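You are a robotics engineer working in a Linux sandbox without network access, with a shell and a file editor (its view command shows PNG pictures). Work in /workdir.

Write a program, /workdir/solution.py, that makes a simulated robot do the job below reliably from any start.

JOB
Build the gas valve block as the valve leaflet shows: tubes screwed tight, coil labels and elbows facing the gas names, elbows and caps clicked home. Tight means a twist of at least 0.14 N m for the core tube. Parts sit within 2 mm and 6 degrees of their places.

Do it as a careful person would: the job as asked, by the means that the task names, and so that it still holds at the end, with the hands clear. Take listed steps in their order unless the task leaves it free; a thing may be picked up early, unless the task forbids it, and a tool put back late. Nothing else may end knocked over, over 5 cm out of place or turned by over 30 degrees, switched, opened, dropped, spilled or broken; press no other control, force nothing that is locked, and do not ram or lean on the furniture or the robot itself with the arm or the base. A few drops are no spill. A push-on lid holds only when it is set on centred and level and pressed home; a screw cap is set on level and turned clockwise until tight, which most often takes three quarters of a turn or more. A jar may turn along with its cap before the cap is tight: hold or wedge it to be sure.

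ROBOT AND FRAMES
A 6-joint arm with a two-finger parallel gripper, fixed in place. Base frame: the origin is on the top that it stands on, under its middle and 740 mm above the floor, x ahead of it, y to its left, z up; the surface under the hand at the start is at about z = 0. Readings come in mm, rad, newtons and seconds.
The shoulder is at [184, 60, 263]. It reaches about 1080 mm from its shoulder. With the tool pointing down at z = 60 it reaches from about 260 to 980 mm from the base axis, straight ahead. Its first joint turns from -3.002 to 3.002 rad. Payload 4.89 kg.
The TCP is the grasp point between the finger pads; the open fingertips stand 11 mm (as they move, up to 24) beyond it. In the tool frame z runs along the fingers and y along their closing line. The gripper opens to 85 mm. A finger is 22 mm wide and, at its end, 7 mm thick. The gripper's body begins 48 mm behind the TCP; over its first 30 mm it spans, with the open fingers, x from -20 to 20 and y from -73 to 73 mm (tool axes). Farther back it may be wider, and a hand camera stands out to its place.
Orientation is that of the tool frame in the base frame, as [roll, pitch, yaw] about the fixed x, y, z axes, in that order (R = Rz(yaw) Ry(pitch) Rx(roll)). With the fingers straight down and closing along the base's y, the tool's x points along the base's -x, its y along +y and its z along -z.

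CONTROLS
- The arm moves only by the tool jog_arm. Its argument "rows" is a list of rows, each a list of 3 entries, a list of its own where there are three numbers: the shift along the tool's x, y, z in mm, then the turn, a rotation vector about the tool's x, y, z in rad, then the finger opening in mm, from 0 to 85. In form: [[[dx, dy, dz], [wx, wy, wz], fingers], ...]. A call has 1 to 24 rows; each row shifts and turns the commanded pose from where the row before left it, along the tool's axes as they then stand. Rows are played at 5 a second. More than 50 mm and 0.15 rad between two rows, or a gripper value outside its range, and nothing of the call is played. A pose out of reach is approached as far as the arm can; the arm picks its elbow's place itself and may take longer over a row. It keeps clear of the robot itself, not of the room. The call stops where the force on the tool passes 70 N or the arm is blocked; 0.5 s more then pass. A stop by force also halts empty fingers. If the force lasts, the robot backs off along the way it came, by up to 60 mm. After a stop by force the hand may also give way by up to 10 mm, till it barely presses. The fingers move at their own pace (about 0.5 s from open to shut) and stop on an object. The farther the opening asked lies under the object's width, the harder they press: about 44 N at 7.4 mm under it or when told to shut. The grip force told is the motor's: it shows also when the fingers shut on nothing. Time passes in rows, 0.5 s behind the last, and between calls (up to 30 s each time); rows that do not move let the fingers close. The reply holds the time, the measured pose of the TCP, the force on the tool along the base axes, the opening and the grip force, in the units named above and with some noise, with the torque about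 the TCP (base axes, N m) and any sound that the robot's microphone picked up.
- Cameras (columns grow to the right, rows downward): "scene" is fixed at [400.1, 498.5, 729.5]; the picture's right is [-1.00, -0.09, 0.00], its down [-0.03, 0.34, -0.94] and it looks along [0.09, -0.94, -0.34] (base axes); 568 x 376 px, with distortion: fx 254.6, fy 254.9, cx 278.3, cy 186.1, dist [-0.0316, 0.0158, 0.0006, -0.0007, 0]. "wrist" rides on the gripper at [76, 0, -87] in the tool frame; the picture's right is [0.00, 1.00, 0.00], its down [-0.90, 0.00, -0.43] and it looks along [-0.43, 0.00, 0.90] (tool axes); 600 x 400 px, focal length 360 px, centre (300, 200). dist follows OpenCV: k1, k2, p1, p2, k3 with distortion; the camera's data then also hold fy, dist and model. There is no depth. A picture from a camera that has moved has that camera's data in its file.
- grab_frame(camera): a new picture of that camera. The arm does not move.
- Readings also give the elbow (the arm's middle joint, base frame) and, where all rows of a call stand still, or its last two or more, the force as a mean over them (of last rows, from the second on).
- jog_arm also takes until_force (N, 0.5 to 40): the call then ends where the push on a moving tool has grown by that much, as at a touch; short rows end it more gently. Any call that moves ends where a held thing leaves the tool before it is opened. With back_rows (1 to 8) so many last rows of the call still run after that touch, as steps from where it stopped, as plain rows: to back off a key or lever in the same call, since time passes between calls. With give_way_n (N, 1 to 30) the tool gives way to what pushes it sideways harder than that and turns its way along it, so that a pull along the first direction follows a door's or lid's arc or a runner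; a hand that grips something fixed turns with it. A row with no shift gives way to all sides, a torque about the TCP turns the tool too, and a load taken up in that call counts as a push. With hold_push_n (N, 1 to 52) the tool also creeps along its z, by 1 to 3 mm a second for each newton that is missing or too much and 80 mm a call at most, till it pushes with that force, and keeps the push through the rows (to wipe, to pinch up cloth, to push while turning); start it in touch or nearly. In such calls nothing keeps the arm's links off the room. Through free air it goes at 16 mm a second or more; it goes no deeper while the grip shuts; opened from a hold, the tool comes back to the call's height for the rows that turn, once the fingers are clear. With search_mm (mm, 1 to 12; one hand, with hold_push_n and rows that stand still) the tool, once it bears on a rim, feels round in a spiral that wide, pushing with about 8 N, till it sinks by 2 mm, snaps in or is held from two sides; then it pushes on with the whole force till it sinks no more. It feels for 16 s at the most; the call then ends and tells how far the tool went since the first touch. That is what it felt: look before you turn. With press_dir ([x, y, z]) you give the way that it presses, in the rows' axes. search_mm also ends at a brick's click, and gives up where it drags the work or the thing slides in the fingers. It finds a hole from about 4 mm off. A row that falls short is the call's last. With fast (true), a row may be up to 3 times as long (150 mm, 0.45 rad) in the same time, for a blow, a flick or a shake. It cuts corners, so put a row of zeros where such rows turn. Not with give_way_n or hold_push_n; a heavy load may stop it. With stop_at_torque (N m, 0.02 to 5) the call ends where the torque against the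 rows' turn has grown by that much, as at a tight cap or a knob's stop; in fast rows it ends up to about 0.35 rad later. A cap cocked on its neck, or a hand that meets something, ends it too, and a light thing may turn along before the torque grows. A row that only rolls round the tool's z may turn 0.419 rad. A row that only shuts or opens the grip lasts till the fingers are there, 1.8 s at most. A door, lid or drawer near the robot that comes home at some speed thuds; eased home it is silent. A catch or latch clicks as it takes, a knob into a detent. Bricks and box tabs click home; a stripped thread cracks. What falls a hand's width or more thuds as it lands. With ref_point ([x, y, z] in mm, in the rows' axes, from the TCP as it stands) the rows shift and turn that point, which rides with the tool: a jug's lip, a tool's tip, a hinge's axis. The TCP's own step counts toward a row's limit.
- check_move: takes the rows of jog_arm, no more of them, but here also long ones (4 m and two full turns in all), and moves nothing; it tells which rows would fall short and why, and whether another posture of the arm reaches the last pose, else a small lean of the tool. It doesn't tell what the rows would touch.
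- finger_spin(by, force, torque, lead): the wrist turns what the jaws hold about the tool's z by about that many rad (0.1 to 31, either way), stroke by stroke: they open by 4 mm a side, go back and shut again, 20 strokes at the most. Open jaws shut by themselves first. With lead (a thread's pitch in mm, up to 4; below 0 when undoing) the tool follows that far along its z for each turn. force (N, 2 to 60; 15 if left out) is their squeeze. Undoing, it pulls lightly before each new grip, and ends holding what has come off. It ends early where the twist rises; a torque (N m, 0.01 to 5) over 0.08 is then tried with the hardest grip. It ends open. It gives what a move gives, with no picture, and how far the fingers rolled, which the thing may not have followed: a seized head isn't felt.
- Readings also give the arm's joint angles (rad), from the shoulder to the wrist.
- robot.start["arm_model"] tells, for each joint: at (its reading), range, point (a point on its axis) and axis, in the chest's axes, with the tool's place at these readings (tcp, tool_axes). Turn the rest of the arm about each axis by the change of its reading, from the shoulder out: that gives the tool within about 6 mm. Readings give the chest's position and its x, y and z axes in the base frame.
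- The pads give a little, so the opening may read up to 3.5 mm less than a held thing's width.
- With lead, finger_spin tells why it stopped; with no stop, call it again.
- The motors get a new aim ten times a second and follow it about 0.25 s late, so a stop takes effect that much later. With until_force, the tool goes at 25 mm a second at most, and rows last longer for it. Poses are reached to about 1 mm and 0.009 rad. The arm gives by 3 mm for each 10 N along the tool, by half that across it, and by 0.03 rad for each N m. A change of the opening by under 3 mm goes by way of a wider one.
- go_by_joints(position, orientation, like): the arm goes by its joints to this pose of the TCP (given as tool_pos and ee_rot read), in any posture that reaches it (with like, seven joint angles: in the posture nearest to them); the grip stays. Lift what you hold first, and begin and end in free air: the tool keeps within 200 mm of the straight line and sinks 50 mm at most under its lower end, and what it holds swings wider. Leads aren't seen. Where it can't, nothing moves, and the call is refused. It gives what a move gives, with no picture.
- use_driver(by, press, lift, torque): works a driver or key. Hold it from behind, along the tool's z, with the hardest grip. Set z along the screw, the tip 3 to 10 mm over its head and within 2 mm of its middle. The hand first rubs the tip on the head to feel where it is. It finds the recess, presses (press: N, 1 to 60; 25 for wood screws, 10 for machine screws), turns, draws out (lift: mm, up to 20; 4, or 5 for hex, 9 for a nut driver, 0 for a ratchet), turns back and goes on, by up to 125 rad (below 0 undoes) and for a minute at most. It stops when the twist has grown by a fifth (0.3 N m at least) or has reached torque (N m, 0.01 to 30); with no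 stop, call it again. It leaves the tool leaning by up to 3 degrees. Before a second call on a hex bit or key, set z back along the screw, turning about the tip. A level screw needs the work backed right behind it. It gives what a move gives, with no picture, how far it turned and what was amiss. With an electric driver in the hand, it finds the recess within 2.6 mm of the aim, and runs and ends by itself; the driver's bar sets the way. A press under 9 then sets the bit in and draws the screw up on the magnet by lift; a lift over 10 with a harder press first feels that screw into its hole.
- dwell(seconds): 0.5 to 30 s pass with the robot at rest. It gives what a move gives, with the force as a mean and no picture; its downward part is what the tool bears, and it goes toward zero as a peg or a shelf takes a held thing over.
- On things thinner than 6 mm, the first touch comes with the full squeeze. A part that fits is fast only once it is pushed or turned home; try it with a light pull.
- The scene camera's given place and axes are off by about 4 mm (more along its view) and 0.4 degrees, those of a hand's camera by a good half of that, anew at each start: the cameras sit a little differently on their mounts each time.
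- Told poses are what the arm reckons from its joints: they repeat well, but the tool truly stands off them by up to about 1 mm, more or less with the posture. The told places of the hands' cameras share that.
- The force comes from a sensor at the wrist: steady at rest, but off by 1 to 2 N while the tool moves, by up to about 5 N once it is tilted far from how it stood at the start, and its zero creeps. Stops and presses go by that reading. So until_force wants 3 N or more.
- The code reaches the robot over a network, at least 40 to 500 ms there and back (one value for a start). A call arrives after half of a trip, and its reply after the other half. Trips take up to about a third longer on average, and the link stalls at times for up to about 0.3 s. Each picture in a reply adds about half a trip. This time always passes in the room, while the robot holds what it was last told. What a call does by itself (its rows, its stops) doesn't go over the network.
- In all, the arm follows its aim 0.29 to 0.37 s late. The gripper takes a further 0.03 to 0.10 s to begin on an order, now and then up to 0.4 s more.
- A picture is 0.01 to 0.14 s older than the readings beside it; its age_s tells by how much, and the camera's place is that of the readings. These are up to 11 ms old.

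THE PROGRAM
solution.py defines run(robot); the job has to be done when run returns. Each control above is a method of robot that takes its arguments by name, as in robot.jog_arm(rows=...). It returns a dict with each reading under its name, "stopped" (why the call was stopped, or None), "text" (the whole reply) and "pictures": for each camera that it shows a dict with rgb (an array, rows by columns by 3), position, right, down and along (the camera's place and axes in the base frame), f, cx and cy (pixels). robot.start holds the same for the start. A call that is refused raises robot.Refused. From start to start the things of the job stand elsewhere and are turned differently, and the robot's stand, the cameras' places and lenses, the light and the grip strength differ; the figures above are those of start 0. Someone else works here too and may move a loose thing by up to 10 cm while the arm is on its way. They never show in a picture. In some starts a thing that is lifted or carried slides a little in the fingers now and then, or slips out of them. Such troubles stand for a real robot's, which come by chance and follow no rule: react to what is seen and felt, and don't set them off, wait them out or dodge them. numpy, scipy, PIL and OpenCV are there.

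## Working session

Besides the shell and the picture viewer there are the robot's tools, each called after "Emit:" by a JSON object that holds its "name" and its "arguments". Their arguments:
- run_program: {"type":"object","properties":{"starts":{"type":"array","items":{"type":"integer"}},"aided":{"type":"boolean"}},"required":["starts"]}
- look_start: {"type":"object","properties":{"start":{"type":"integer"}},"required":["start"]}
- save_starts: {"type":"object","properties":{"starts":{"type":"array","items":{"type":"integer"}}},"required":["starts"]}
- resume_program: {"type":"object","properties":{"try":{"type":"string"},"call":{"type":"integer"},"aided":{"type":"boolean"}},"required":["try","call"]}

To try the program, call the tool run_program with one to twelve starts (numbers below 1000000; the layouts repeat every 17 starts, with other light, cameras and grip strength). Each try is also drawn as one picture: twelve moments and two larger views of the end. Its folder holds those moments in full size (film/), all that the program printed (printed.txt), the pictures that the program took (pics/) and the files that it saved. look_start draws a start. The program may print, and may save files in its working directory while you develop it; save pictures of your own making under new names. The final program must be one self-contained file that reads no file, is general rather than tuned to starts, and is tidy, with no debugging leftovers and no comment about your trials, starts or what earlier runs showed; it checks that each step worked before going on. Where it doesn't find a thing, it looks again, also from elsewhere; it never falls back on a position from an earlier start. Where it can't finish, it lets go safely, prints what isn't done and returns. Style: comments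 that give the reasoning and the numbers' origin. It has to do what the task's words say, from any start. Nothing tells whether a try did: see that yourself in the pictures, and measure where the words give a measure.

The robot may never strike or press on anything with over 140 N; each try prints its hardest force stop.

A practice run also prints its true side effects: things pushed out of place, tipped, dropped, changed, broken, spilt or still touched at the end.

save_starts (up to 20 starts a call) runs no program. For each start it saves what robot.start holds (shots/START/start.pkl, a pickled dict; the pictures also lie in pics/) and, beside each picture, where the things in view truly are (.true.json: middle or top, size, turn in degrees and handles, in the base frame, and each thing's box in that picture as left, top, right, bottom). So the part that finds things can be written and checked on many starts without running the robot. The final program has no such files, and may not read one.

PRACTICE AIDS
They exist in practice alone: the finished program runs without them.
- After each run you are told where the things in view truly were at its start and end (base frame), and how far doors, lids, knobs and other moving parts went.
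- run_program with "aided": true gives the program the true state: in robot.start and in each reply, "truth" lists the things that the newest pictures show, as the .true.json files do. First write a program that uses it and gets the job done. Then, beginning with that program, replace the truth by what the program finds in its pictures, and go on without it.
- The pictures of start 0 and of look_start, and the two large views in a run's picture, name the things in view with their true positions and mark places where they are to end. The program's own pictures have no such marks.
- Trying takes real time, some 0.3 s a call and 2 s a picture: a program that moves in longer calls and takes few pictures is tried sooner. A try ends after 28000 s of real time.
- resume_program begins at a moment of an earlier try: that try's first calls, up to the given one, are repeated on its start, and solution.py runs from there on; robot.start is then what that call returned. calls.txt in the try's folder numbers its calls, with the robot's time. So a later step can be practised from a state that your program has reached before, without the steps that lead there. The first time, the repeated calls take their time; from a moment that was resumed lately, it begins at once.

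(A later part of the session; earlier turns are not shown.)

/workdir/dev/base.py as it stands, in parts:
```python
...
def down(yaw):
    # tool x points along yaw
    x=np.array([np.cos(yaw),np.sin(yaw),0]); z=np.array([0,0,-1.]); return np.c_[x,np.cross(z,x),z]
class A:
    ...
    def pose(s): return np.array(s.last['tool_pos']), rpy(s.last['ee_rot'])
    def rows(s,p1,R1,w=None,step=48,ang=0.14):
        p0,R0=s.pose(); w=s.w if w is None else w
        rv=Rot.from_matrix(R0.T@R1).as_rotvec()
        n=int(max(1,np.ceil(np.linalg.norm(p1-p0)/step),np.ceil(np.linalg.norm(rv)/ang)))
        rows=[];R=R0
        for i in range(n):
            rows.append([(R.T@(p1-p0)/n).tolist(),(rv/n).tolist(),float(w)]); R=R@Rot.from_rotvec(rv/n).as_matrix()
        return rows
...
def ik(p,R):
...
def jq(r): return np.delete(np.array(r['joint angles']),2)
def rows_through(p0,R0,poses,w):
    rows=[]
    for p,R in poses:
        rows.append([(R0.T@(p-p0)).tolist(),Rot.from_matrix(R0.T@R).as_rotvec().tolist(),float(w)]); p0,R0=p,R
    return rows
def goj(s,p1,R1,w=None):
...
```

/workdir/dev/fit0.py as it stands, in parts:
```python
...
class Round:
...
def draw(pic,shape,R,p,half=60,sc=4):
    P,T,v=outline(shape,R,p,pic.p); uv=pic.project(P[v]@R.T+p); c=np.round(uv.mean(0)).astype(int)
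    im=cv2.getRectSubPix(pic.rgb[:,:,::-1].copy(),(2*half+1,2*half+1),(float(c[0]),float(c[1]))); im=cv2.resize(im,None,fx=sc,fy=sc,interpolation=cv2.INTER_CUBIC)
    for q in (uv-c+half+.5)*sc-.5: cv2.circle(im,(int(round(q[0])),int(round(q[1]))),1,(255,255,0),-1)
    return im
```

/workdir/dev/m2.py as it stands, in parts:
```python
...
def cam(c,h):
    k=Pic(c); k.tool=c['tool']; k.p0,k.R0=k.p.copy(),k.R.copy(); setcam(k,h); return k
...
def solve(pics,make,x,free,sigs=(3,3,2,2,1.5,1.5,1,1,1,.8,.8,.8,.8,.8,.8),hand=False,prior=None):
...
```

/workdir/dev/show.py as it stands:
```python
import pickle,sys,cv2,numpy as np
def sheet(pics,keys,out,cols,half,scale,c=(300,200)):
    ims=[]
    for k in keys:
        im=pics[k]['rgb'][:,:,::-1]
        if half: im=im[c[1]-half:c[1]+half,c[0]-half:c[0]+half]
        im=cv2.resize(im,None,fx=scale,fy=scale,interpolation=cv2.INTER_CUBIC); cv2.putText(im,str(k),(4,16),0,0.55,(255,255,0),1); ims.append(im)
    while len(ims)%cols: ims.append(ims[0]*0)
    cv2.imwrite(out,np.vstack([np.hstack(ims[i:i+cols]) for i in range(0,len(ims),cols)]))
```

View /workdir/v/a.png

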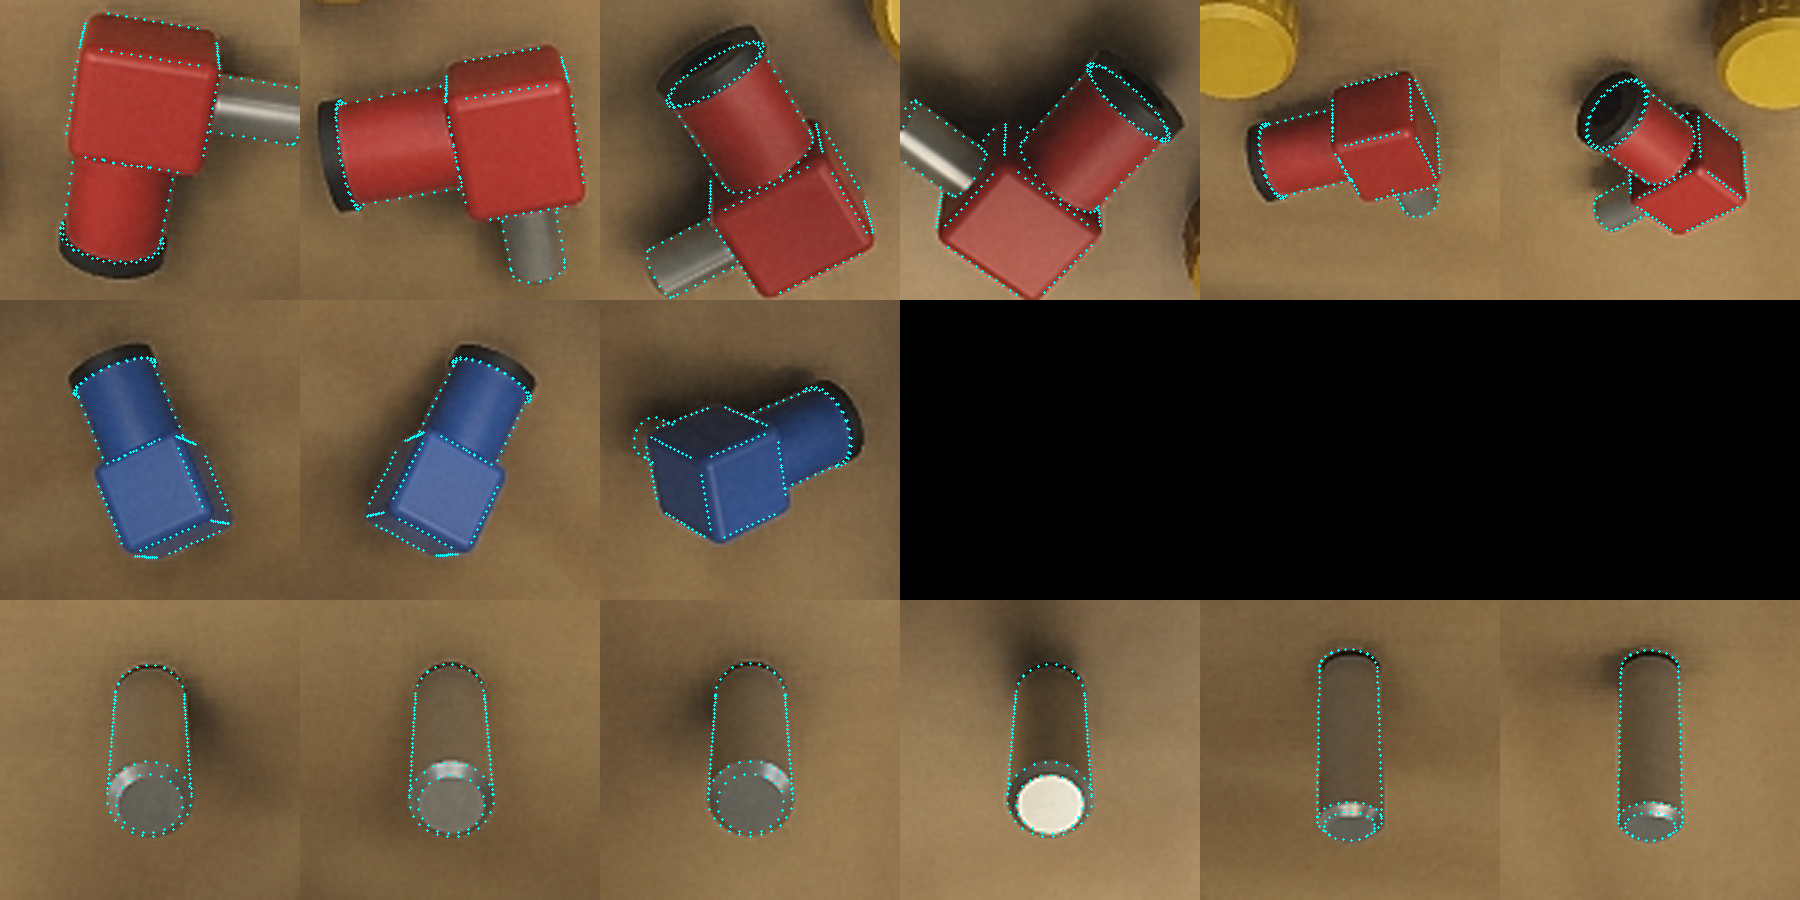

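```bash
cd /workdir; cat > dev/exp.py <<'EOF'
LOG=open('log.txt','w'); PICS={}
def log(*a): print(*a,file=LOG,flush=True)
import builtins
def brief(r):
    t=[l for l in r['text'].split('\n') if l.split(':')[0] not in ('joint angles','elbow','chest position','chest axes',"joints allow a turn about the tool's z of",'ee_rot')]
    return ' | '.join(t)
class E(A):
    def mv(s,p,R=None,w=None):
        import io,contextlib
        with contextlib.redirect_stdout(io.StringIO()):
            s.goj(p,s.pose()[1] if R is None else R,w)
        if s.last['stopped']: log('STOPPED',brief(s.last))
    def fine(s,p,R):
        s.mv(p,R)
        for i in range(2):
            s.wait(1); p0,R0=s.pose()
            if np.linalg.norm(p0-p)<.25: break
            s.last=s.r.jog_arm(rows=s.rows(np.array(p,float),R)+[[[0,0,0],[0,0,0],s.w]])
        log('fine',np.round(p0-p,2),'->',np.round(s.pose()[0]-p,2),round(Rot.from_matrix(s.pose()[1].T@R).magnitude(),4))
    def wait(s,n=2): s.last=s.r.jog_arm(rows=[[[0,0,0],[0,0,0],s.w]]*n)
    def grip(s,w): s.w=w; s.wait(2); log('grip',w,brief(s.last))
    def dz(s,d,tag='',step=20,**kw):
        p,R=s.pose(); n=int(np.ceil(abs(d)/step))
        s.last=s.r.jog_arm(rows=[[(R.T@[0,0,d/n]).tolist(),[0,0,0],s.w]]*n,**kw); log(tag,d,kw,brief(s.last))
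    def pic(s,name):
        s.wait(1); c=s.r.grab_frame(camera='wrist')['pictures']['wrist']; c['tool']=s.pose(); c['w']=s.last['width']; PICS[name]=c
    def truth(s,name):
        r=s.r.grab_frame(camera='wrist')
        log('truth',[(t['centre'],t['yaw'],t['tilt'],t['foot_top_z']) for t in r.get('truth',[]) if name in t['name']])
def Rz(a): return Rot.from_euler('z',a).as_matrix()
def Rx(a): return Rot.from_euler('x',a).as_matrix()
def Ry(a): return Rot.from_euler('y',a).as_matrix()
EOF
cat dev/base.py dev/exp.py > solution.py; cat >> solution.py <<'EOF'
def run(robot):
  try:
    a=E(robot); D=down(np.pi/2); V=np.array([483.6,-258.4]); Pt=np.array([483.6,-216.5])
    a.mv([888,-36,150],down(np.pi),40); a.fine([887.9,-35.9,80],down(np.pi)); a.dz(-33.5,'pick',until_force=8); a.grip(0); a.dz(80); a.pic('plun_hand')
    a.mv([*V,130],D); a.fine([*V,95],D); a.pic('plun_over'); a.dz(-35,'plun in',until_force=5); a.wait(3); log(brief(a.last)); a.pic('plun_in'); a.grip(35); a.dz(50); a.pic('plun_done'); a.truth('plunger')
    a.mv([785.6,-111.5,150],down(np.pi),45); a.fine([785.6,-111.5,100],down(np.pi)); a.dz(-52,'pick',until_force=8); a.grip(0); a.dz(90); a.pic('tube_hand')
    a.mv([*V,140],D); a.fine([*V,122],D); a.pic('tube_over'); a.dz(-45,'tube on',until_force=5); a.wait(3); log(brief(a.last)); a.pic('tube_on'); a.truth('tube')
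    for i in range(3):
        a.last=robot.finger_spin(by=12,lead=1.5,torque=0.2,force=20); log('spin',brief(a.last)); a.truth('tube')
        if 'twist' in a.last['text'] or a.last['stopped']: break
    a.w=45; a.grip(45); a.pic('tube_tight'); a.dz(60); a.pic('tube_done')
    # blue elbow
    Re=np.array([[-0.98968553,0.10305559,-0.09950925],[-0.14129687,-0.81672649,0.5594578],[-0.02361659,0.56774764,0.82286383]]); pe=np.array([507.3,-342.3,20.1])
    yaw=np.arctan2(Re[1,0],Re[0,0]); Re=Rz(yaw)@Rx(np.radians(37))
    G=down(-np.pi/2)@Ry(0)     # tool in the elbow's frame
    Rt=Re@G; pt=pe+Re@[0,0,17.]
    a.mv(pt-Rt[:,2]*70+[0,0,60],Rt,36); a.fine(pt-Rt[:,2]*45,Rt); a.pic('elb_before'); a.last=robot.jog_arm(rows=[[[0,0,45],[0,0,0],36]],until_force=8); log(brief(a.last)); a.grip(0); a.dz(110); a.pic('elb_hand')
    a.mv([*Pt,130],D); a.fine([*Pt,90],D); a.pic('elb_over'); a.dz(-25,'elb in',until_force=6); a.dz(-10,'elb push',until_force=15); a.dz(-10,'elb push',until_force=15); a.pic('elb_in'); a.truth('blue'); a.dz(4,'back',until_force=10);a.dz(4,'pull',until_force=6); a.grip(36); a.dz(70); a.pic('elb_done'); a.truth('blue')
    # coil
    Rt=down(-1.648-np.pi/2); a.mv([381.2,-120.7,150],Rt,55); a.fine([381.2,-120.7,70],Rt); a.dz(-36,'pick',until_force=8); a.grip(0); a.dz(110); a.pic('coil_hand')
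    a.mv([*V,160],D); a.fine([*V,137],D); a.pic('coil_over'); a.dz(-55,'coil on',until_force=6); a.grip(50); a.dz(70); a.pic('coil_done'); a.truth('coil')
    a.mv([484.8,-78.6,150],D,45); a.fine([484.8,-78.6,60],D); a.dz(-33,'pick',until_force=8); a.grip(0); a.dz(110); a.pic('cap_hand')
    a.mv([*V,150],D); a.fine([*V,132],D); a.pic('cap_over'); a.dz(-25,'cap on',until_force=6); a.dz(-10,'cap push',until_force=15); a.dz(-10,'cap push',until_force=15); a.truth('cap'); a.dz(4,'back',until_force=10);a.dz(4,'pull',until_force=6); a.grip(45); a.dz(50); a.pic('cap_done'); a.truth('cap')
  finally:
    pickle.dump(PICS,open('pics.pkl','wb'))
EOF
```

```text
(no output)
```

Emit:
{"name": "run_program", "arguments": {"starts": [7], "aided": true}}

```text
start 7: the program ran to its end; ended at 154 s after 146 calls; force stops 0; side effects: none; picture: runs/007_start7/film.png
truly, at the start (base frame, mm): valve plunger middle [888.0, -35.0, 20.0], turned -33.0 degrees; valve coil middle [367.0, -346.0, 22.0], turned 39.0 degrees; valve plunger middle [583.0, -336.0, 20.0], turned -92.0 degrees; valve coil middle [309.0, -261.0, 22.0], turned 59.0 degrees; valve plunger middle [718.0, -348.0, 20.0], turned -52.0 degrees; valve coil middle [387.0, -121.0, 17.0], turned -94.0 degrees; core tube middle [908.0, -284.0, 30.0], turned 37.0 degrees; coil cap middle [485.0, -78.0, 6.0], turned -41.0 degrees; green hose elbow middle [646.0, -345.0, 8.0], turned -23.0 degrees; core tube middle [680.0, -123.0, 30.0], turned -60.0 degrees; coil cap middle [320.0, -117.0, 6.0], turned -37.0 degrees; red hose elbow middle [512.0, -108.0, 8.0], turned -140.0 degrees; core tube middle [786.0, -111.0, 30.0], turned -37.0 degrees; coil cap middle [242.0, -249.0, 11.0],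 turned -180.0 degrees; blue hose elbow middle [508.0, -339.0, 9.0], turned -172.0 degrees; gas manifold middle [550.0, -240.0, 22.0], turned -180.0 degrees
truly, at the end (base frame, mm): valve plunger middle [456.0, -251.0, 49.0], turned 5.0 degrees; valve coil middle [367.0, -346.0, 22.0], turned 39.0 degrees; valve plunger middle [583.0, -336.0, 20.0], turned -92.0 degrees; valve coil middle [309.0, -261.0, 22.0], turned 59.0 degrees; valve plunger middle [718.0, -348.0, 20.0], turned -52.0 degrees; valve coil middle [479.0, -267.0, 65.0], turned -176.0 degrees; core tube middle [908.0, -284.0, 30.0], turned 37.0 degrees; coil cap middle [484.0, -78.0, 6.0], turned -40.0 degrees; green hose elbow middle [646.0, -345.0, 8.0], turned -23.0 degrees; core tube middle [680.0, -123.0, 30.0], turned -60.0 degrees; coil cap middle [320.0, -117.0, 6.0], turned -37.0 degrees; red hose elbow middle [513.0, -109.0, 8.0], turned -133.0 degrees; core tube middle [703.0, -53.0, 12.0], turned 148.0 degrees; coil cap middle [242.0, -249.0, 11.0], turned -180.0 degrees; blue hose elbow middle [484.0, -208.0, 47.0], turned -179.0 degrees; gas manifold middle [550.0, -240.0, 22.0], turned -180.0 degrees
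```

```bash
cd /workdir; cut -c1-330 runs/007_start7/log.txt; cd dev;  python3 -c "
from show import *
p=pickle.load(open('../runs/007_start7/pics.pkl','rb'))
sheet(p,list(p),'../v/a.png',6,130,1.15,(300,260))
"
```

```text
fine [ 0.5 -0.1  0.3] -> [-0.5  0.   0.6] 0.0079
pick -33.5 {'until_force': 8} t: 11.8 | tool_pos: [887.1, -36.1, 46.7] | force: [0.5, -0.2, 0.3] | torque: [0.01, 0.07, 0.02] | width: 39.6 | gripper_force: 0.0
grip 0 t: 13.1 | tool_pos: [887.0, -36.0, 46.8] | force: [0.5, -0.4, 0.5] | mean force: [0.55, -0.37, 0.44] | torque: [0.1, 0.07, -0.01] | width: 11.7 | gripper_force: 21.3
 80 {} t: 14.6 | tool_pos: [887.6, -36.4, 126.7] | force: [0.4, -0.2, -1.3] | torque: [0.04, 0.06, -0.03] | width: 11.7 | gripper_force: 22.1
fine [ 0.7 -0.6 -0.1] -> [-0.1 -0.1  0.5] 0.0024
plun in -35 {'until_force': 5} t: 25.5 | tool_pos: [483.6, -258.8, 82.2] | force: [1.2, 0.5, 0.9] | torque: [-0.06, 0.08, 0.01] | width: 11.7 | gripper_force: 22.2 | stopped in row 2: the force on the tool changed by as much as was asked; the commanded pose now lies on the row's line, as far along as the tool got
t: 26.7 | tool_pos: [483.5, -258.8, 82.2] | force: [1.0, 0.3, 0.7] | mean force: [1.02, 0.26, 0.6] | torque: [-0.05, 0.11, -0.01] | width: 11.7 | gripper_force: 22.0
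grip 35 t: 28.9 | tool_pos: [483.5, -258.8, 82.1] | force: [0.6, 0.5, 0.4] | mean force: [0.76, 0.48, 0.42] | torque: [-0.08, 0.09, -0.01] | width: 34.8 | gripper_force: 0.0
 50 {} t: 30.2 | tool_pos: [482.8, -258.5, 132.1] | force: [0.4, -0.8, -0.4] | torque: [0.1, 0.07, -0.01] | width: 34.8 | gripper_force: 0.0
truth [([483.0, -249.0, 49.0], -173.0, 87, [39.0, 58.0]), ([583.0, -336.0, 20.0], -92.0, 0, [0.0, 40.0]), ([718.0, -348.0, 20.0], -52.0, 0, [0.0, 40.0])]
fine [0.1 0.3 0.6] -> [-0.2 -0.4 -0.4] 0.0064
pick -52 {'until_force': 8} t: 43.5 | tool_pos: [785.6, -111.3, 47.8] | force: [0.6, 0.3, -0.1] | torque: [-0.03, 0.09, -0.01] | width: 44.7 | gripper_force: 0.0
grip 0 t: 44.7 | tool_pos: [785.6, -111.1, 47.7] | force: [0.0, 0.7, 0.3] | mean force: [0.27, 0.47, 0.28] | torque: [-0.02, 0.05, 0.0] | width: 17.1 | gripper_force: 21.8
 90 {} t: 46.4 | tool_pos: [785.3, -111.0, 138.3] | force: [0.4, -1.1, -0.2] | torque: [0.17, 0.08, -0.02] | width: 0.0 | gripper_force: 18.0
fine [ 0.5  0.1 -0.1] -> [ 0.4  0.  -0.1] 0.0046
tube on -45 {'until_force': 5} t: 58.6 | tool_pos: [483.6, -258.6, 78.7] | force: [-0.1, -0.1, 1.2] | torque: [0.03, -0.01, 0.0] | width: 0.0 | gripper_force: 17.9 | stopped in row 3: the force on the tool changed by as much as was asked; the commanded pose now lies on the row's line, as far along as the tool got
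t: 59.8 | tool_pos: [483.6, -258.6, 78.7] | force: [0.5, 0.2, 0.9] | mean force: [0.25, 0.01, 0.99] | torque: [-0.02, 0.09, 0.0] | width: 0.0 | gripper_force: 17.5
truth [([908.0, -284.0, 30.0], 37.0, 0, [0.0, 60.0]), ([680.0, -123.0, 30.0], -60.0, 0, [0.0, 60.0]), ([703.0, -53.0, 12.0], 148.0, 100, [-7.0, 31.0])]
spin t: 63.0 | tool_pos: [483.6, -258.6, 78.7] | force: [0.3, 0.0, 0.7] | mean force: [0.28, 0.01, 0.94] | torque: [-0.01, 0.06, -0.01] | width: 0.0 | gripper_force: 17.8 | fingers rolled: 0.0 | strokes: 0 | stopped: the jaws are shut, and hold nothing
truth [([908.0, -284.0, 30.0], 37.0, 0, [0.0, 60.0]), ([680.0, -123.0, 30.0], -60.0, 0, [0.0, 60.0]), ([703.0, -53.0, 12.0], 148.0, 100, [-7.0, 31.0])]
grip 45 t: 64.3 | tool_pos: [483.6, -258.5, 78.8] | force: [0.4, 0.1, 0.2] | mean force: [0.3, 0.0, 0.29] | torque: [-0.02, 0.05, -0.02] | width: 45.6 | gripper_force: 0.0
 60 {} t: 66.5 | tool_pos: [483.3, -258.2, 138.5] | force: [0.4, -0.3, -0.3] | torque: [0.03, 0.08, -0.02] | width: 45.6 | gripper_force: 0.1
fine [ 0.57  0.16 -0.02] -> [-0.43  0.26  0.28] 0.0017
t: 77.3 | tool_pos: [505.8, -332.0, 33.8] | force: [0.9, 1.4, 0.0] | torque: [-0.17, 0.14, -0.11] | width: 36.3 | gripper_force: 0.0
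grip 0 t: 78.6 | tool_pos: [505.8, -332.0, 33.8] | force: [1.1, 0.9, 0.1] | mean force: [1.04, 0.95, 0.16] | torque: [-0.13, 0.17, -0.13] | width: 16.5 | gripper_force: 21.8
 110 {} t: 80.5 | tool_pos: [505.4, -332.0, 143.3] | force: [0.6, 1.4, -0.6] | torque: [-0.22, 0.08, -0.1] | width: 16.5 | gripper_force: 22.1
fine [ 0.1 -0.1  0. ] -> [ 0.1 -0.1  0. ] 0.0053
elb in -25 {'until_force': 6} t: 87.0 | tool_pos: [483.8, -216.6, 80.9] | force: [1.6, 1.4, -1.6] | torque: [0.08, 0.06, -0.03] | width: 15.9 | gripper_force: 21.6 | stopped in row 2: the force on the tool changed by as much as was asked; the commanded pose now lies on the row's line, as far along as the tool got
elb push -10 {'until_force': 15} t: 88.0 | tool_pos: [483.7, -216.4, 73.0] | force: [2.9, 1.5, 1.5] | torque: [0.08, 0.07, -0.01] | width: 15.9 | gripper_force: 21.6
elb push -10 {'until_force': 15} t: 89.1 | tool_pos: [484.0, -216.3, 70.1] | force: [2.3, 1.9, -1.8] | torque: [-0.02, 0.18, -0.02] | width: 15.9 | gripper_force: 21.6 | heard: snap | stopped in row 1: the force on the tool changed by as much as was asked; the commanded pose now lies on the row's line, as far along as the tool g
truth [([484.0, -208.0, 46.0], 179.0, 0, [30.0, 61.0])]
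back 4 {'until_force': 10} t: 91.1 | tool_pos: [483.5, -216.9, 73.8] | force: [1.1, 3.2, -1.5] | torque: [0.17, 0.04, -0.01] | width: 15.9 | gripper_force: 21.9 | heard: pop
pull 4 {'until_force': 6} t: 91.9 | tool_pos: [483.8, -216.7, 78.0] | force: [0.6, 1.1, -1.3] | torque: [0.01, 0.04, -0.03] | width: 15.9 | gripper_force: 21.6
grip 36 t: 93.2 | tool_pos: [483.8, -216.7, 78.0] | force: [0.2, 0.5, -0.8] | mean force: [0.18, 0.44, -0.8] | torque: [-0.08, 0.06, 0.0] | width: 36.0 | gripper_force: 0.1
 70 {} t: 94.6 | tool_pos: [483.2, -216.4, 148.5] | force: [0.2, -0.4, -0.8] | torque: [0.07, 0.05, -0.02] | width: 36.0 | gripper_force: 0.0
truth [([484.0, -208.0, 47.0], -179.0, 0, [31.0, 62.0])]
fine [ 0.3 -0.1  0. ] -> [ 0.3 -0.2  0. ] 0.0069
pick -36 {'until_force': 8} t: 105.5 | tool_pos: [381.0, -120.7, 33.7] | force: [0.2, -0.3, 0.1] | torque: [0.06, 0.05, -0.01] | width: 55.2 | gripper_force: 0.1
grip 0 t: 107.3 | tool_pos: [381.1, -120.8, 33.9] | force: [0.6, 0.3, 2.4] | mean force: [0.53, 0.18, 1.61] | torque: [-0.08, 0.12, 0.01] | width: 32.1 | gripper_force: 21.6
 110 {} t: 109.2 | tool_pos: [380.7, -120.3, 143.5] | force: [0.9, -1.1, -1.9] | torque: [0.15, 0.16, -0.03] | width: 32.1 | gripper_force: 22.0
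fine [0.3 0.  0.1] -> [ 0.2  0.1 -0.3] 0.0063
coil on -55 {'until_force': 6} t: 121.5 | tool_pos: [483.7, -258.6, 88.8] | force: [1.2, -0.3, 1.1] | torque: [0.03, 0.23, 0.01] | width: 32.1 | gripper_force: 21.8 | stopped in row 3: the force on the tool changed by as much as was asked; the commanded pose now lies on the row's line, as far along as the tool got
grip 50 t: 123.1 | tool_pos: [483.7, -258.6, 88.8] | force: [1.3, -0.1, 0.1] | mean force: [1.46, -0.1, 0.46] | torque: [0.01, 0.21, 0.0] | width: 50.4 | gripper_force: 0.0
 70 {} t: 124.6 | tool_pos: [483.1, -258.1, 158.6] | force: [0.4, -0.2, 0.0] | torque: [0.03, 0.08, -0.05] | width: 50.4 | gripper_force: 0.0
truth [([367.0, -346.0, 22.0], 39.0, 11, [0.0, 44.0]), ([309.0, -261.0, 22.0], 59.0, 0, [5.0, 39.0]), ([480.0, -267.0, 65.0], -176.0, 23, [43.0, 86.0]), ([485.0, -78.0, 6.0], -41.0, 0, [0.0, 13.0]), ([320.0, -117.0, 6.0], -37.0, 0, [0.0, 13.0]), ([242.0, -249.0, 11.0], -180.0, 0, [5.0, 18.0])]
fine [ 0.7  0.3 -0.1] -> [-0.5 -0.2 -0.1] 0.0024
pick -33 {'until_force': 8} t: 133.9 | tool_pos: [484.4, -78.7, 35.2] | force: [-0.9, 0.6, 2.2] | torque: [-0.01, -0.04, 0.01] | width: 45.6 | gripper_force: 0.0 | stopped in row 2: the force on the tool changed by as much as was asked; the commanded pose now lies on the row's line, as far along as the tool got
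grip 0 t: 135.9 | tool_pos: [484.8, -78.8, 36.4] | force: [-0.4, -0.3, 4.7] | mean force: [-0.42, -0.12, 4.19] | torque: [0.1, 0.06, -0.02] | width: 0.0 | gripper_force: 11.9
 110 {} t: 136.9 | tool_pos: [484.6, -78.7, 49.0] | force: [1.0, 0.3, 0.0] | torque: [-0.04, 0.18, 0.0] | width: 0.0 | gripper_force: 18.3 | stopped in row 3: the held thing left the tool; the commanded pose is now the measured one
fine [-0.1  0.3 -0.8] -> [-0.2 -0.9  0.2] 0.0071
cap on -25 {'until_force': 6} t: 146.8 | tool_pos: [483.4, -258.7, 107.7] | force: [-0.1, -0.2, 0.6] | torque: [0.03, -0.01, -0.02] | width: 0.0 | gripper_force: 17.6
cap push -10 {'until_force': 15} t: 148.0 | tool_pos: [484.1, -259.4, 106.9] | force: [1.0, 0.1, 1.2] | torque: [-0.06, 0.11, 0.01] | width: 0.0 | gripper_force: 18.2 | stopped in row 1: the force on the tool changed by as much as was asked; the commanded pose now lies on the row's line, as far along as the tool got
cap push -10 {'until_force': 15} t: 149.1 | tool_pos: [484.4, -259.8, 106.7] | force: [1.5, -0.2, 1.2] | torque: [0.01, 0.17, -0.01] | width: 0.0 | gripper_force: 17.5 | stopped in row 1: the force on the tool changed by as much as was asked; the commanded pose now lies on the row's line, as far along as the tool got
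truth [([484.0, -78.0, 6.0], -40.0, 0, [0.0, 13.0]), ([320.0, -117.0, 6.0], -37.0, 0, [0.0, 13.0]), ([242.0, -249.0, 11.0], -180.0, 0, [5.0, 18.0])]
back 4 {'until_force': 10} t: 150.1 | tool_pos: [483.5, -258.7, 110.3] | force: [0.5, -0.9, -0.7] | torque: [0.12, 0.09, -0.01] | width: 0.0 | gripper_force: 18.0
pull 4 {'until_force': 6} t: 150.9 | tool_pos: [483.7, -258.9, 114.5] | force: [1.0, -0.3, -0.6] | torque: [0.05, 0.17, -0.01] | width: 0.0 | gripper_force: 17.2
grip 45 t: 152.2 | tool_pos: [483.6, -258.9, 114.4] | force: [1.1, -0.3, -0.6] | mean force: [1.13, -0.26, -0.58] | torque: [0.04, 0.18, -0.02] | width: 45.3 | gripper_force: 0.1
 50 {} t: 153.4 | tool_pos: [483.8, -258.8, 165.1] | force: [0.5, -0.9, -0.6] | torque: [0.11, 0.09, -0.03] | width: 45.3 | gripper_force: 0.1
truth [([484.0, -78.0, 6.0], -40.0, 0, [0.0, 13.0]), ([320.0, -117.0, 6.0], -37.0, 0, [0.0, 13.0]), ([242.0, -249.0, 11.0], -180.0, 0, [5.0, 18.0])]
```

View /workdir/v/a.png

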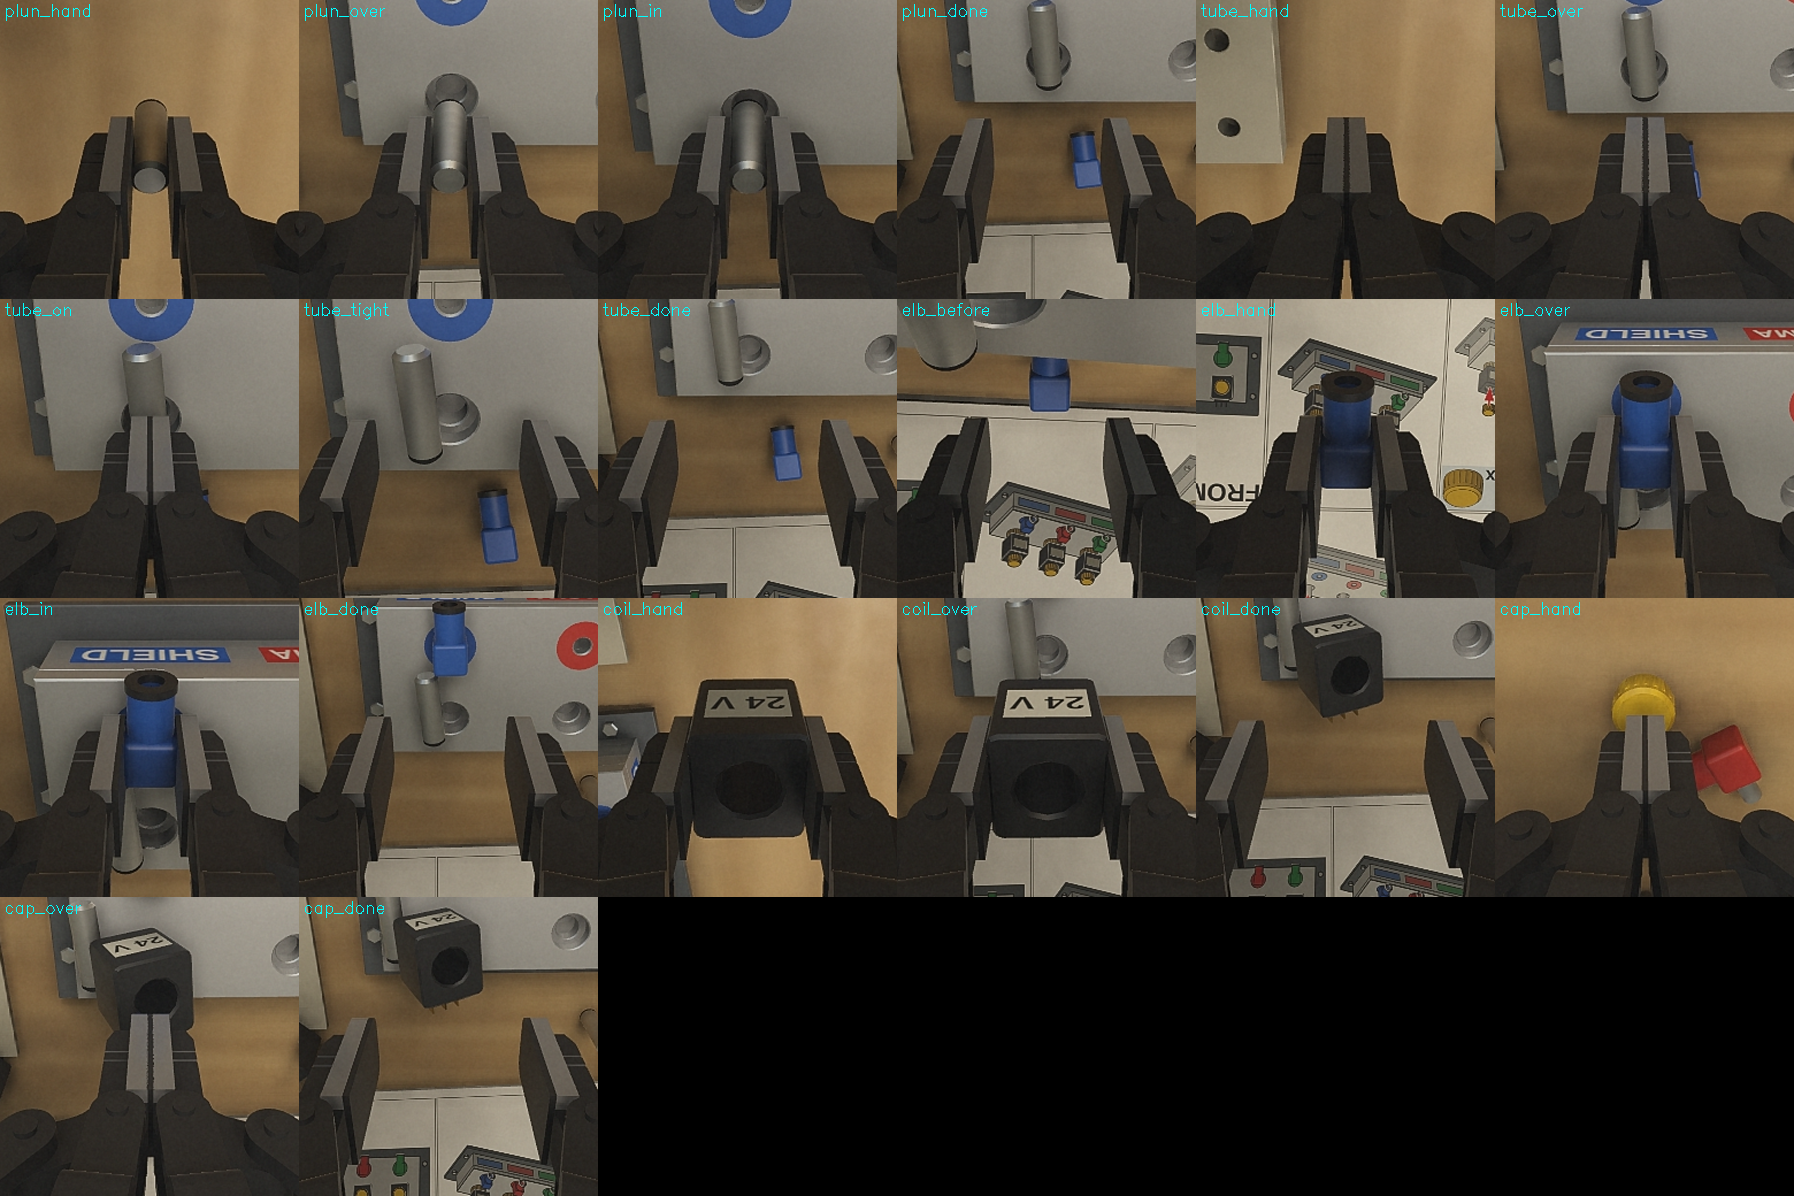

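```bash
cd /workdir/dev; cat > m5.py <<'EOF'
from m2 import *
h=np.load('h7.npy')
Q=pickle.load(open('../runs/007_start7/pics.pkl','rb'))
O=[0,0,0]
for n in ('plun_over','plun_done','elb_done','cap_done'):
    k=cam(Q[n],h); print(n,k.tool[1].T@(k.p0-k.tool[0]))
    x=solve([k],man,[549.6,-238.5,42.8,0,66,22,-20,12.86,10.15,101.9,42],[0,1,3],sigs=(3,2,2,1,1,1,1,1))
ims=[]
for n in ('plun_hand','plun_over','plun_in'):
    k=cam(Q[n],h); pt,Rt=k.tool
    def plun(x): return [Round(O,2,5.95,0,40,bevel=(0,1.3))],Rt@Rot.from_rotvec(x[3:6]).as_matrix()@np.diag([-1,1,-1]),pt+Rt@x[:3]
    x=solve([k],plun,[-.5,0,46.8,0,0,0],[0,1,3,4],sigs=(3,2,2,1.5,1.5,1,1,1,1,1,1)); print(plun(x)[2])
    ims.append(draw(k,*plun(x),70,4))
cv2.imwrite('../v/a.png',np.hstack(ims))
EOF
python3 m5.py
```

```text
plun_over [ 74.87640004  -0.87442148 -87.55078586]
rms 0.27 [549.793, -238.622, 42.8, -0.001, 66.0, 22.0, -20.0, 12.86, 10.15, 101.9, 42.0]
plun_done [ 75.18958376  -0.52005066 -87.52728741]
rms 0.247 [549.845, -238.637, 42.8, -0.002, 66.0, 22.0, -20.0, 12.86, 10.15, 101.9, 42.0]
elb_done [ 75.02539073  -0.63285595 -87.450616  ]
rms 0.256 [549.609, -238.652, 42.8, -0.002, 66.0, 22.0, -20.0, 12.86, 10.15, 101.9, 42.0]
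cap_done [ 75.01671672  -0.75958086 -87.45996369]
rms 0.321 [549.619, -238.703, 42.8, -0.001, 66.0, 22.0, -20.0, 12.86, 10.15, 101.9, 42.0]
rms 0.471 [-1.917, -0.364, 46.8, -0.006, -0.018, 0.0]
[889.18992783 -36.59486534  79.68671979]
rms 0.666 [-4.498, 2.675, 46.8, -0.079, -0.044, 0.0]
[ 486.19890022 -262.90129924   48.69219065]
rms 0.612 [0.935, 0.702, 46.8, -0.031, 0.105, 0.0]
[ 484.22021584 -257.77037621   35.40225391]
```

View /workdir/v/a.png

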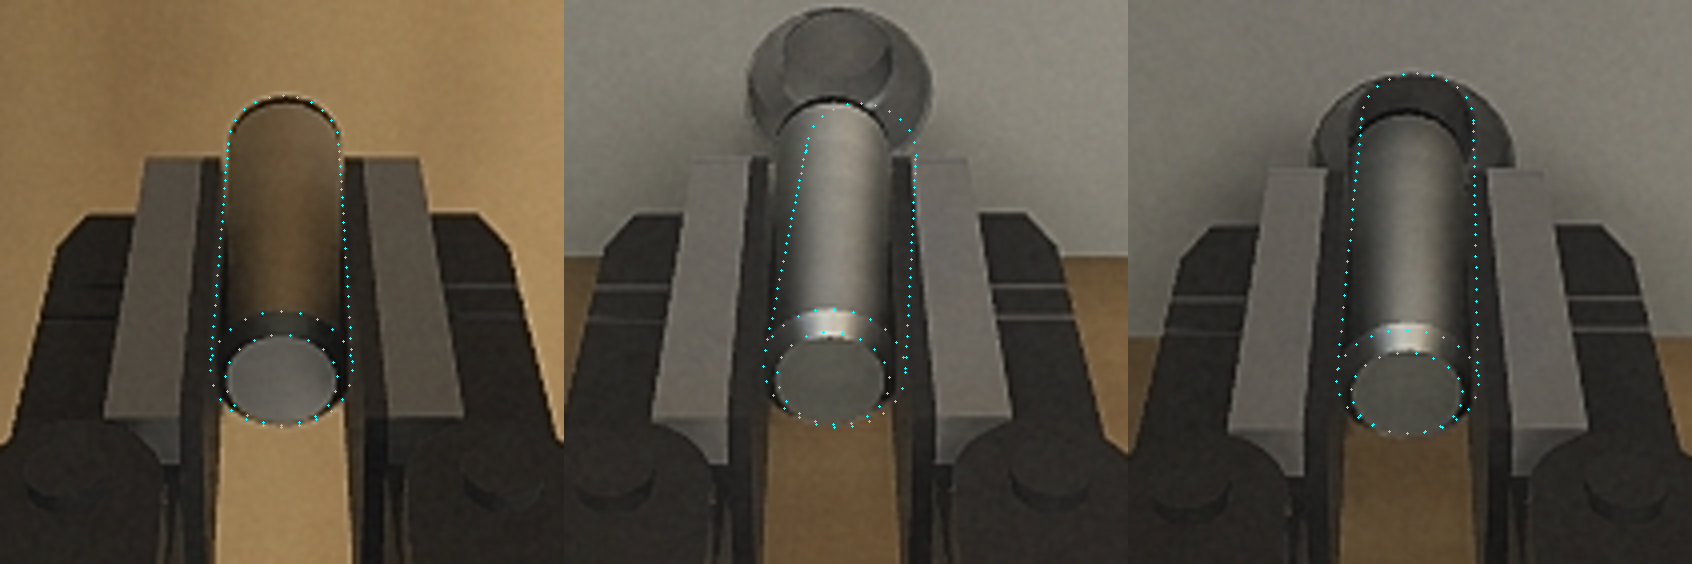

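```bash
cd /workdir; cat dev/base.py dev/exp.py > solution.py; cat >> solution.py <<'EOF'
def run(robot):
  try:
    a=E(robot); D=down(np.pi/2); V=np.array([483.7,-258.6])
    cp,cR=a.pose()
    def cmd(p,R,n,extra=0):
        nonlocal cp,cR
        p=np.array(p,float); rv=Rot.from_matrix(cR.T@R).as_rotvec()
        poses=[(cp+(p-cp)*(i+1)/n,cR@Rot.from_rotvec(rv*(i+1)/n).as_matrix()) for i in range(n)]
        a.last=robot.jog_arm(rows=rows_through(cp,cR,poses,85)+[[[0,0,0],[0,0,0],85]]*extra); cp,cR=p,R
    def err(tag,p=None,R=None):
        p=cp if p is None else p; R=cR if R is None else R
        log(tag,np.round(a.pose()[0]-p,1),np.round(1000*Rot.from_matrix(a.pose()[1]@R.T).as_rotvec(),0),np.round(1000*(jq(a.last)-ik(p,R)),0))
    for p,R,n in (([500,-240,200],D,14),([560,-200,180],D,3),([560,-200,150],D,2),([800,-100,150],down(2.5),10)):
        cmd(p,R,n); err('move')
        cmd(p,R,2); err(' wait')
        cmd(p,R,5); err(' wait')
        for i in range(3):
            cmd(cp+p-a.pose()[0],R@a.pose()[1].T@cR,1,1); err('  corr',np.array(p),R)
        for i in range(3):
            p=np.array(p)-[0,0,4]; cmd(cp-[0,0,4],cR,1,1); err('  down',p,R)
        for i in range(4):
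            p=np.array(p)+[.3,0,0]; cmd(cp+[.3,0,0],cR,1,1); err('  x.3',p,R)
    a.mv([888,-36,150],down(np.pi),40); a.fine([887.9,-35.9,80],down(np.pi)); a.dz(-33.5,'pick',until_force=8); a.grip(0); a.dz(80); a.pic('plun_hand')
    a.mv([*V,130],D); a.fine([*V,95],D); a.dz(-35,'plun in',until_force=4); 
    a.last=robot.jog_arm(rows=[[[0,0,0],[0,0,0],0]]*3,hold_push_n=8,search_mm=3); log('search',brief(a.last))
    a.pic('plun_in'); a.grip(35); a.dz(50); a.pic('plun_done'); a.truth('plunger')
    a.mv([679.6,-123.5,150],down(np.pi),45); a.fine([679.6,-123.5,100],down(np.pi)); a.dz(-52,'pick',until_force=8); a.grip(0); a.dz(90); a.pic('tube_hand')
    a.mv([*V,140],D); a.fine([*V,122],D); a.pic('tube_over'); a.dz(-45,'tube on',until_force=5); 
    a.last=robot.jog_arm(rows=[[[0,0,0],[0,0,0],0]]*3,hold_push_n=8,search_mm=3); log('search',brief(a.last))
    a.pic('tube_on'); a.truth('tube')
    for i in range(3):
        a.last=robot.finger_spin(by=12,lead=1.5,torque=0.2,force=20); log('spin',brief(a.last)); a.truth('tube')
        if 'twist' in a.last['text'] or a.last['stopped']: break
    a.w=45; a.grip(45); a.pic('tube_tight'); a.dz(60); a.pic('tube_done')
  finally:
    pickle.dump(PICS,open('pics.pkl','wb'))
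EOF
```

```text
(no output)
```

Emit:
{"name": "run_program", "arguments": {"starts": [7], "aided": true}}

```text
start 7: the program ran to its end; ended at 251 s after 112 calls; force stops 0; side effects: none; picture: runs/008_start7/film.png
truly, at the start (base frame, mm): valve plunger middle [888.0, -35.0, 20.0], turned -33.0 degrees; valve coil middle [367.0, -346.0, 22.0], turned 39.0 degrees; valve plunger middle [583.0, -336.0, 20.0], turned -92.0 degrees; valve coil middle [309.0, -261.0, 22.0], turned 59.0 degrees; valve plunger middle [718.0, -348.0, 20.0], turned -52.0 degrees; valve coil middle [387.0, -121.0, 17.0], turned -94.0 degrees; core tube middle [908.0, -284.0, 30.0], turned 37.0 degrees; coil cap middle [485.0, -78.0, 6.0], turned -41.0 degrees; green hose elbow middle [646.0, -345.0, 8.0], turned -23.0 degrees; core tube middle [680.0, -123.0, 30.0], turned -60.0 degrees; coil cap middle [320.0, -117.0, 6.0], turned -37.0 degrees; red hose elbow middle [512.0, -108.0, 8.0], turned -140.0 degrees; core tube middle [786.0, -111.0, 30.0], turned -37.0 degrees; coil cap middle [242.0, -249.0, 11.0], turned -180.0 degrees; blue hose elbow middle [508.0, -339.0, 9.0], turned -172.0 degrees; gas manifold middle [550.0, -240.0, 22.0], turned -180.0 degrees
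truly, at the end (base frame, mm): valve coil middle [367.0, -346.0, 22.0], turned 39.0 degrees; valve plunger middle [583.0, -336.0, 20.0], turned -92.0 degrees; valve coil middle [309.0, -261.0, 22.0], turned 59.0 degrees; valve plunger middle [718.0, -348.0, 20.0], turned -52.0 degrees; valve coil middle [387.0, -121.0, 17.0], turned -94.0 degrees; core tube middle [908.0, -284.0, 30.0], turned 37.0 degrees; coil cap middle [485.0, -78.0, 6.0], turned -41.0 degrees; green hose elbow middle [646.0, -345.0, 8.0], turned -23.0 degrees; core tube middle [483.0, -258.0, 67.0], turned -144.0 degrees; coil cap middle [320.0, -117.0, 6.0], turned -37.0 degrees; red hose elbow middle [512.0, -108.0, 8.0], turned -140.0 degrees; core tube middle [786.0, -111.0, 30.0], turned -37.0 degrees; coil cap middle [242.0, -249.0, 11.0], turned -180.0 degrees; blue hose elbow middle [508.0, -339.0, 9.0], turned -172.0 degrees; gas manifold middle [549.0, -240.0, 22.0], turned 180.0 degrees; coil rack middle [308.0, -268.0, 8.0], turned -180.0 degrees
```

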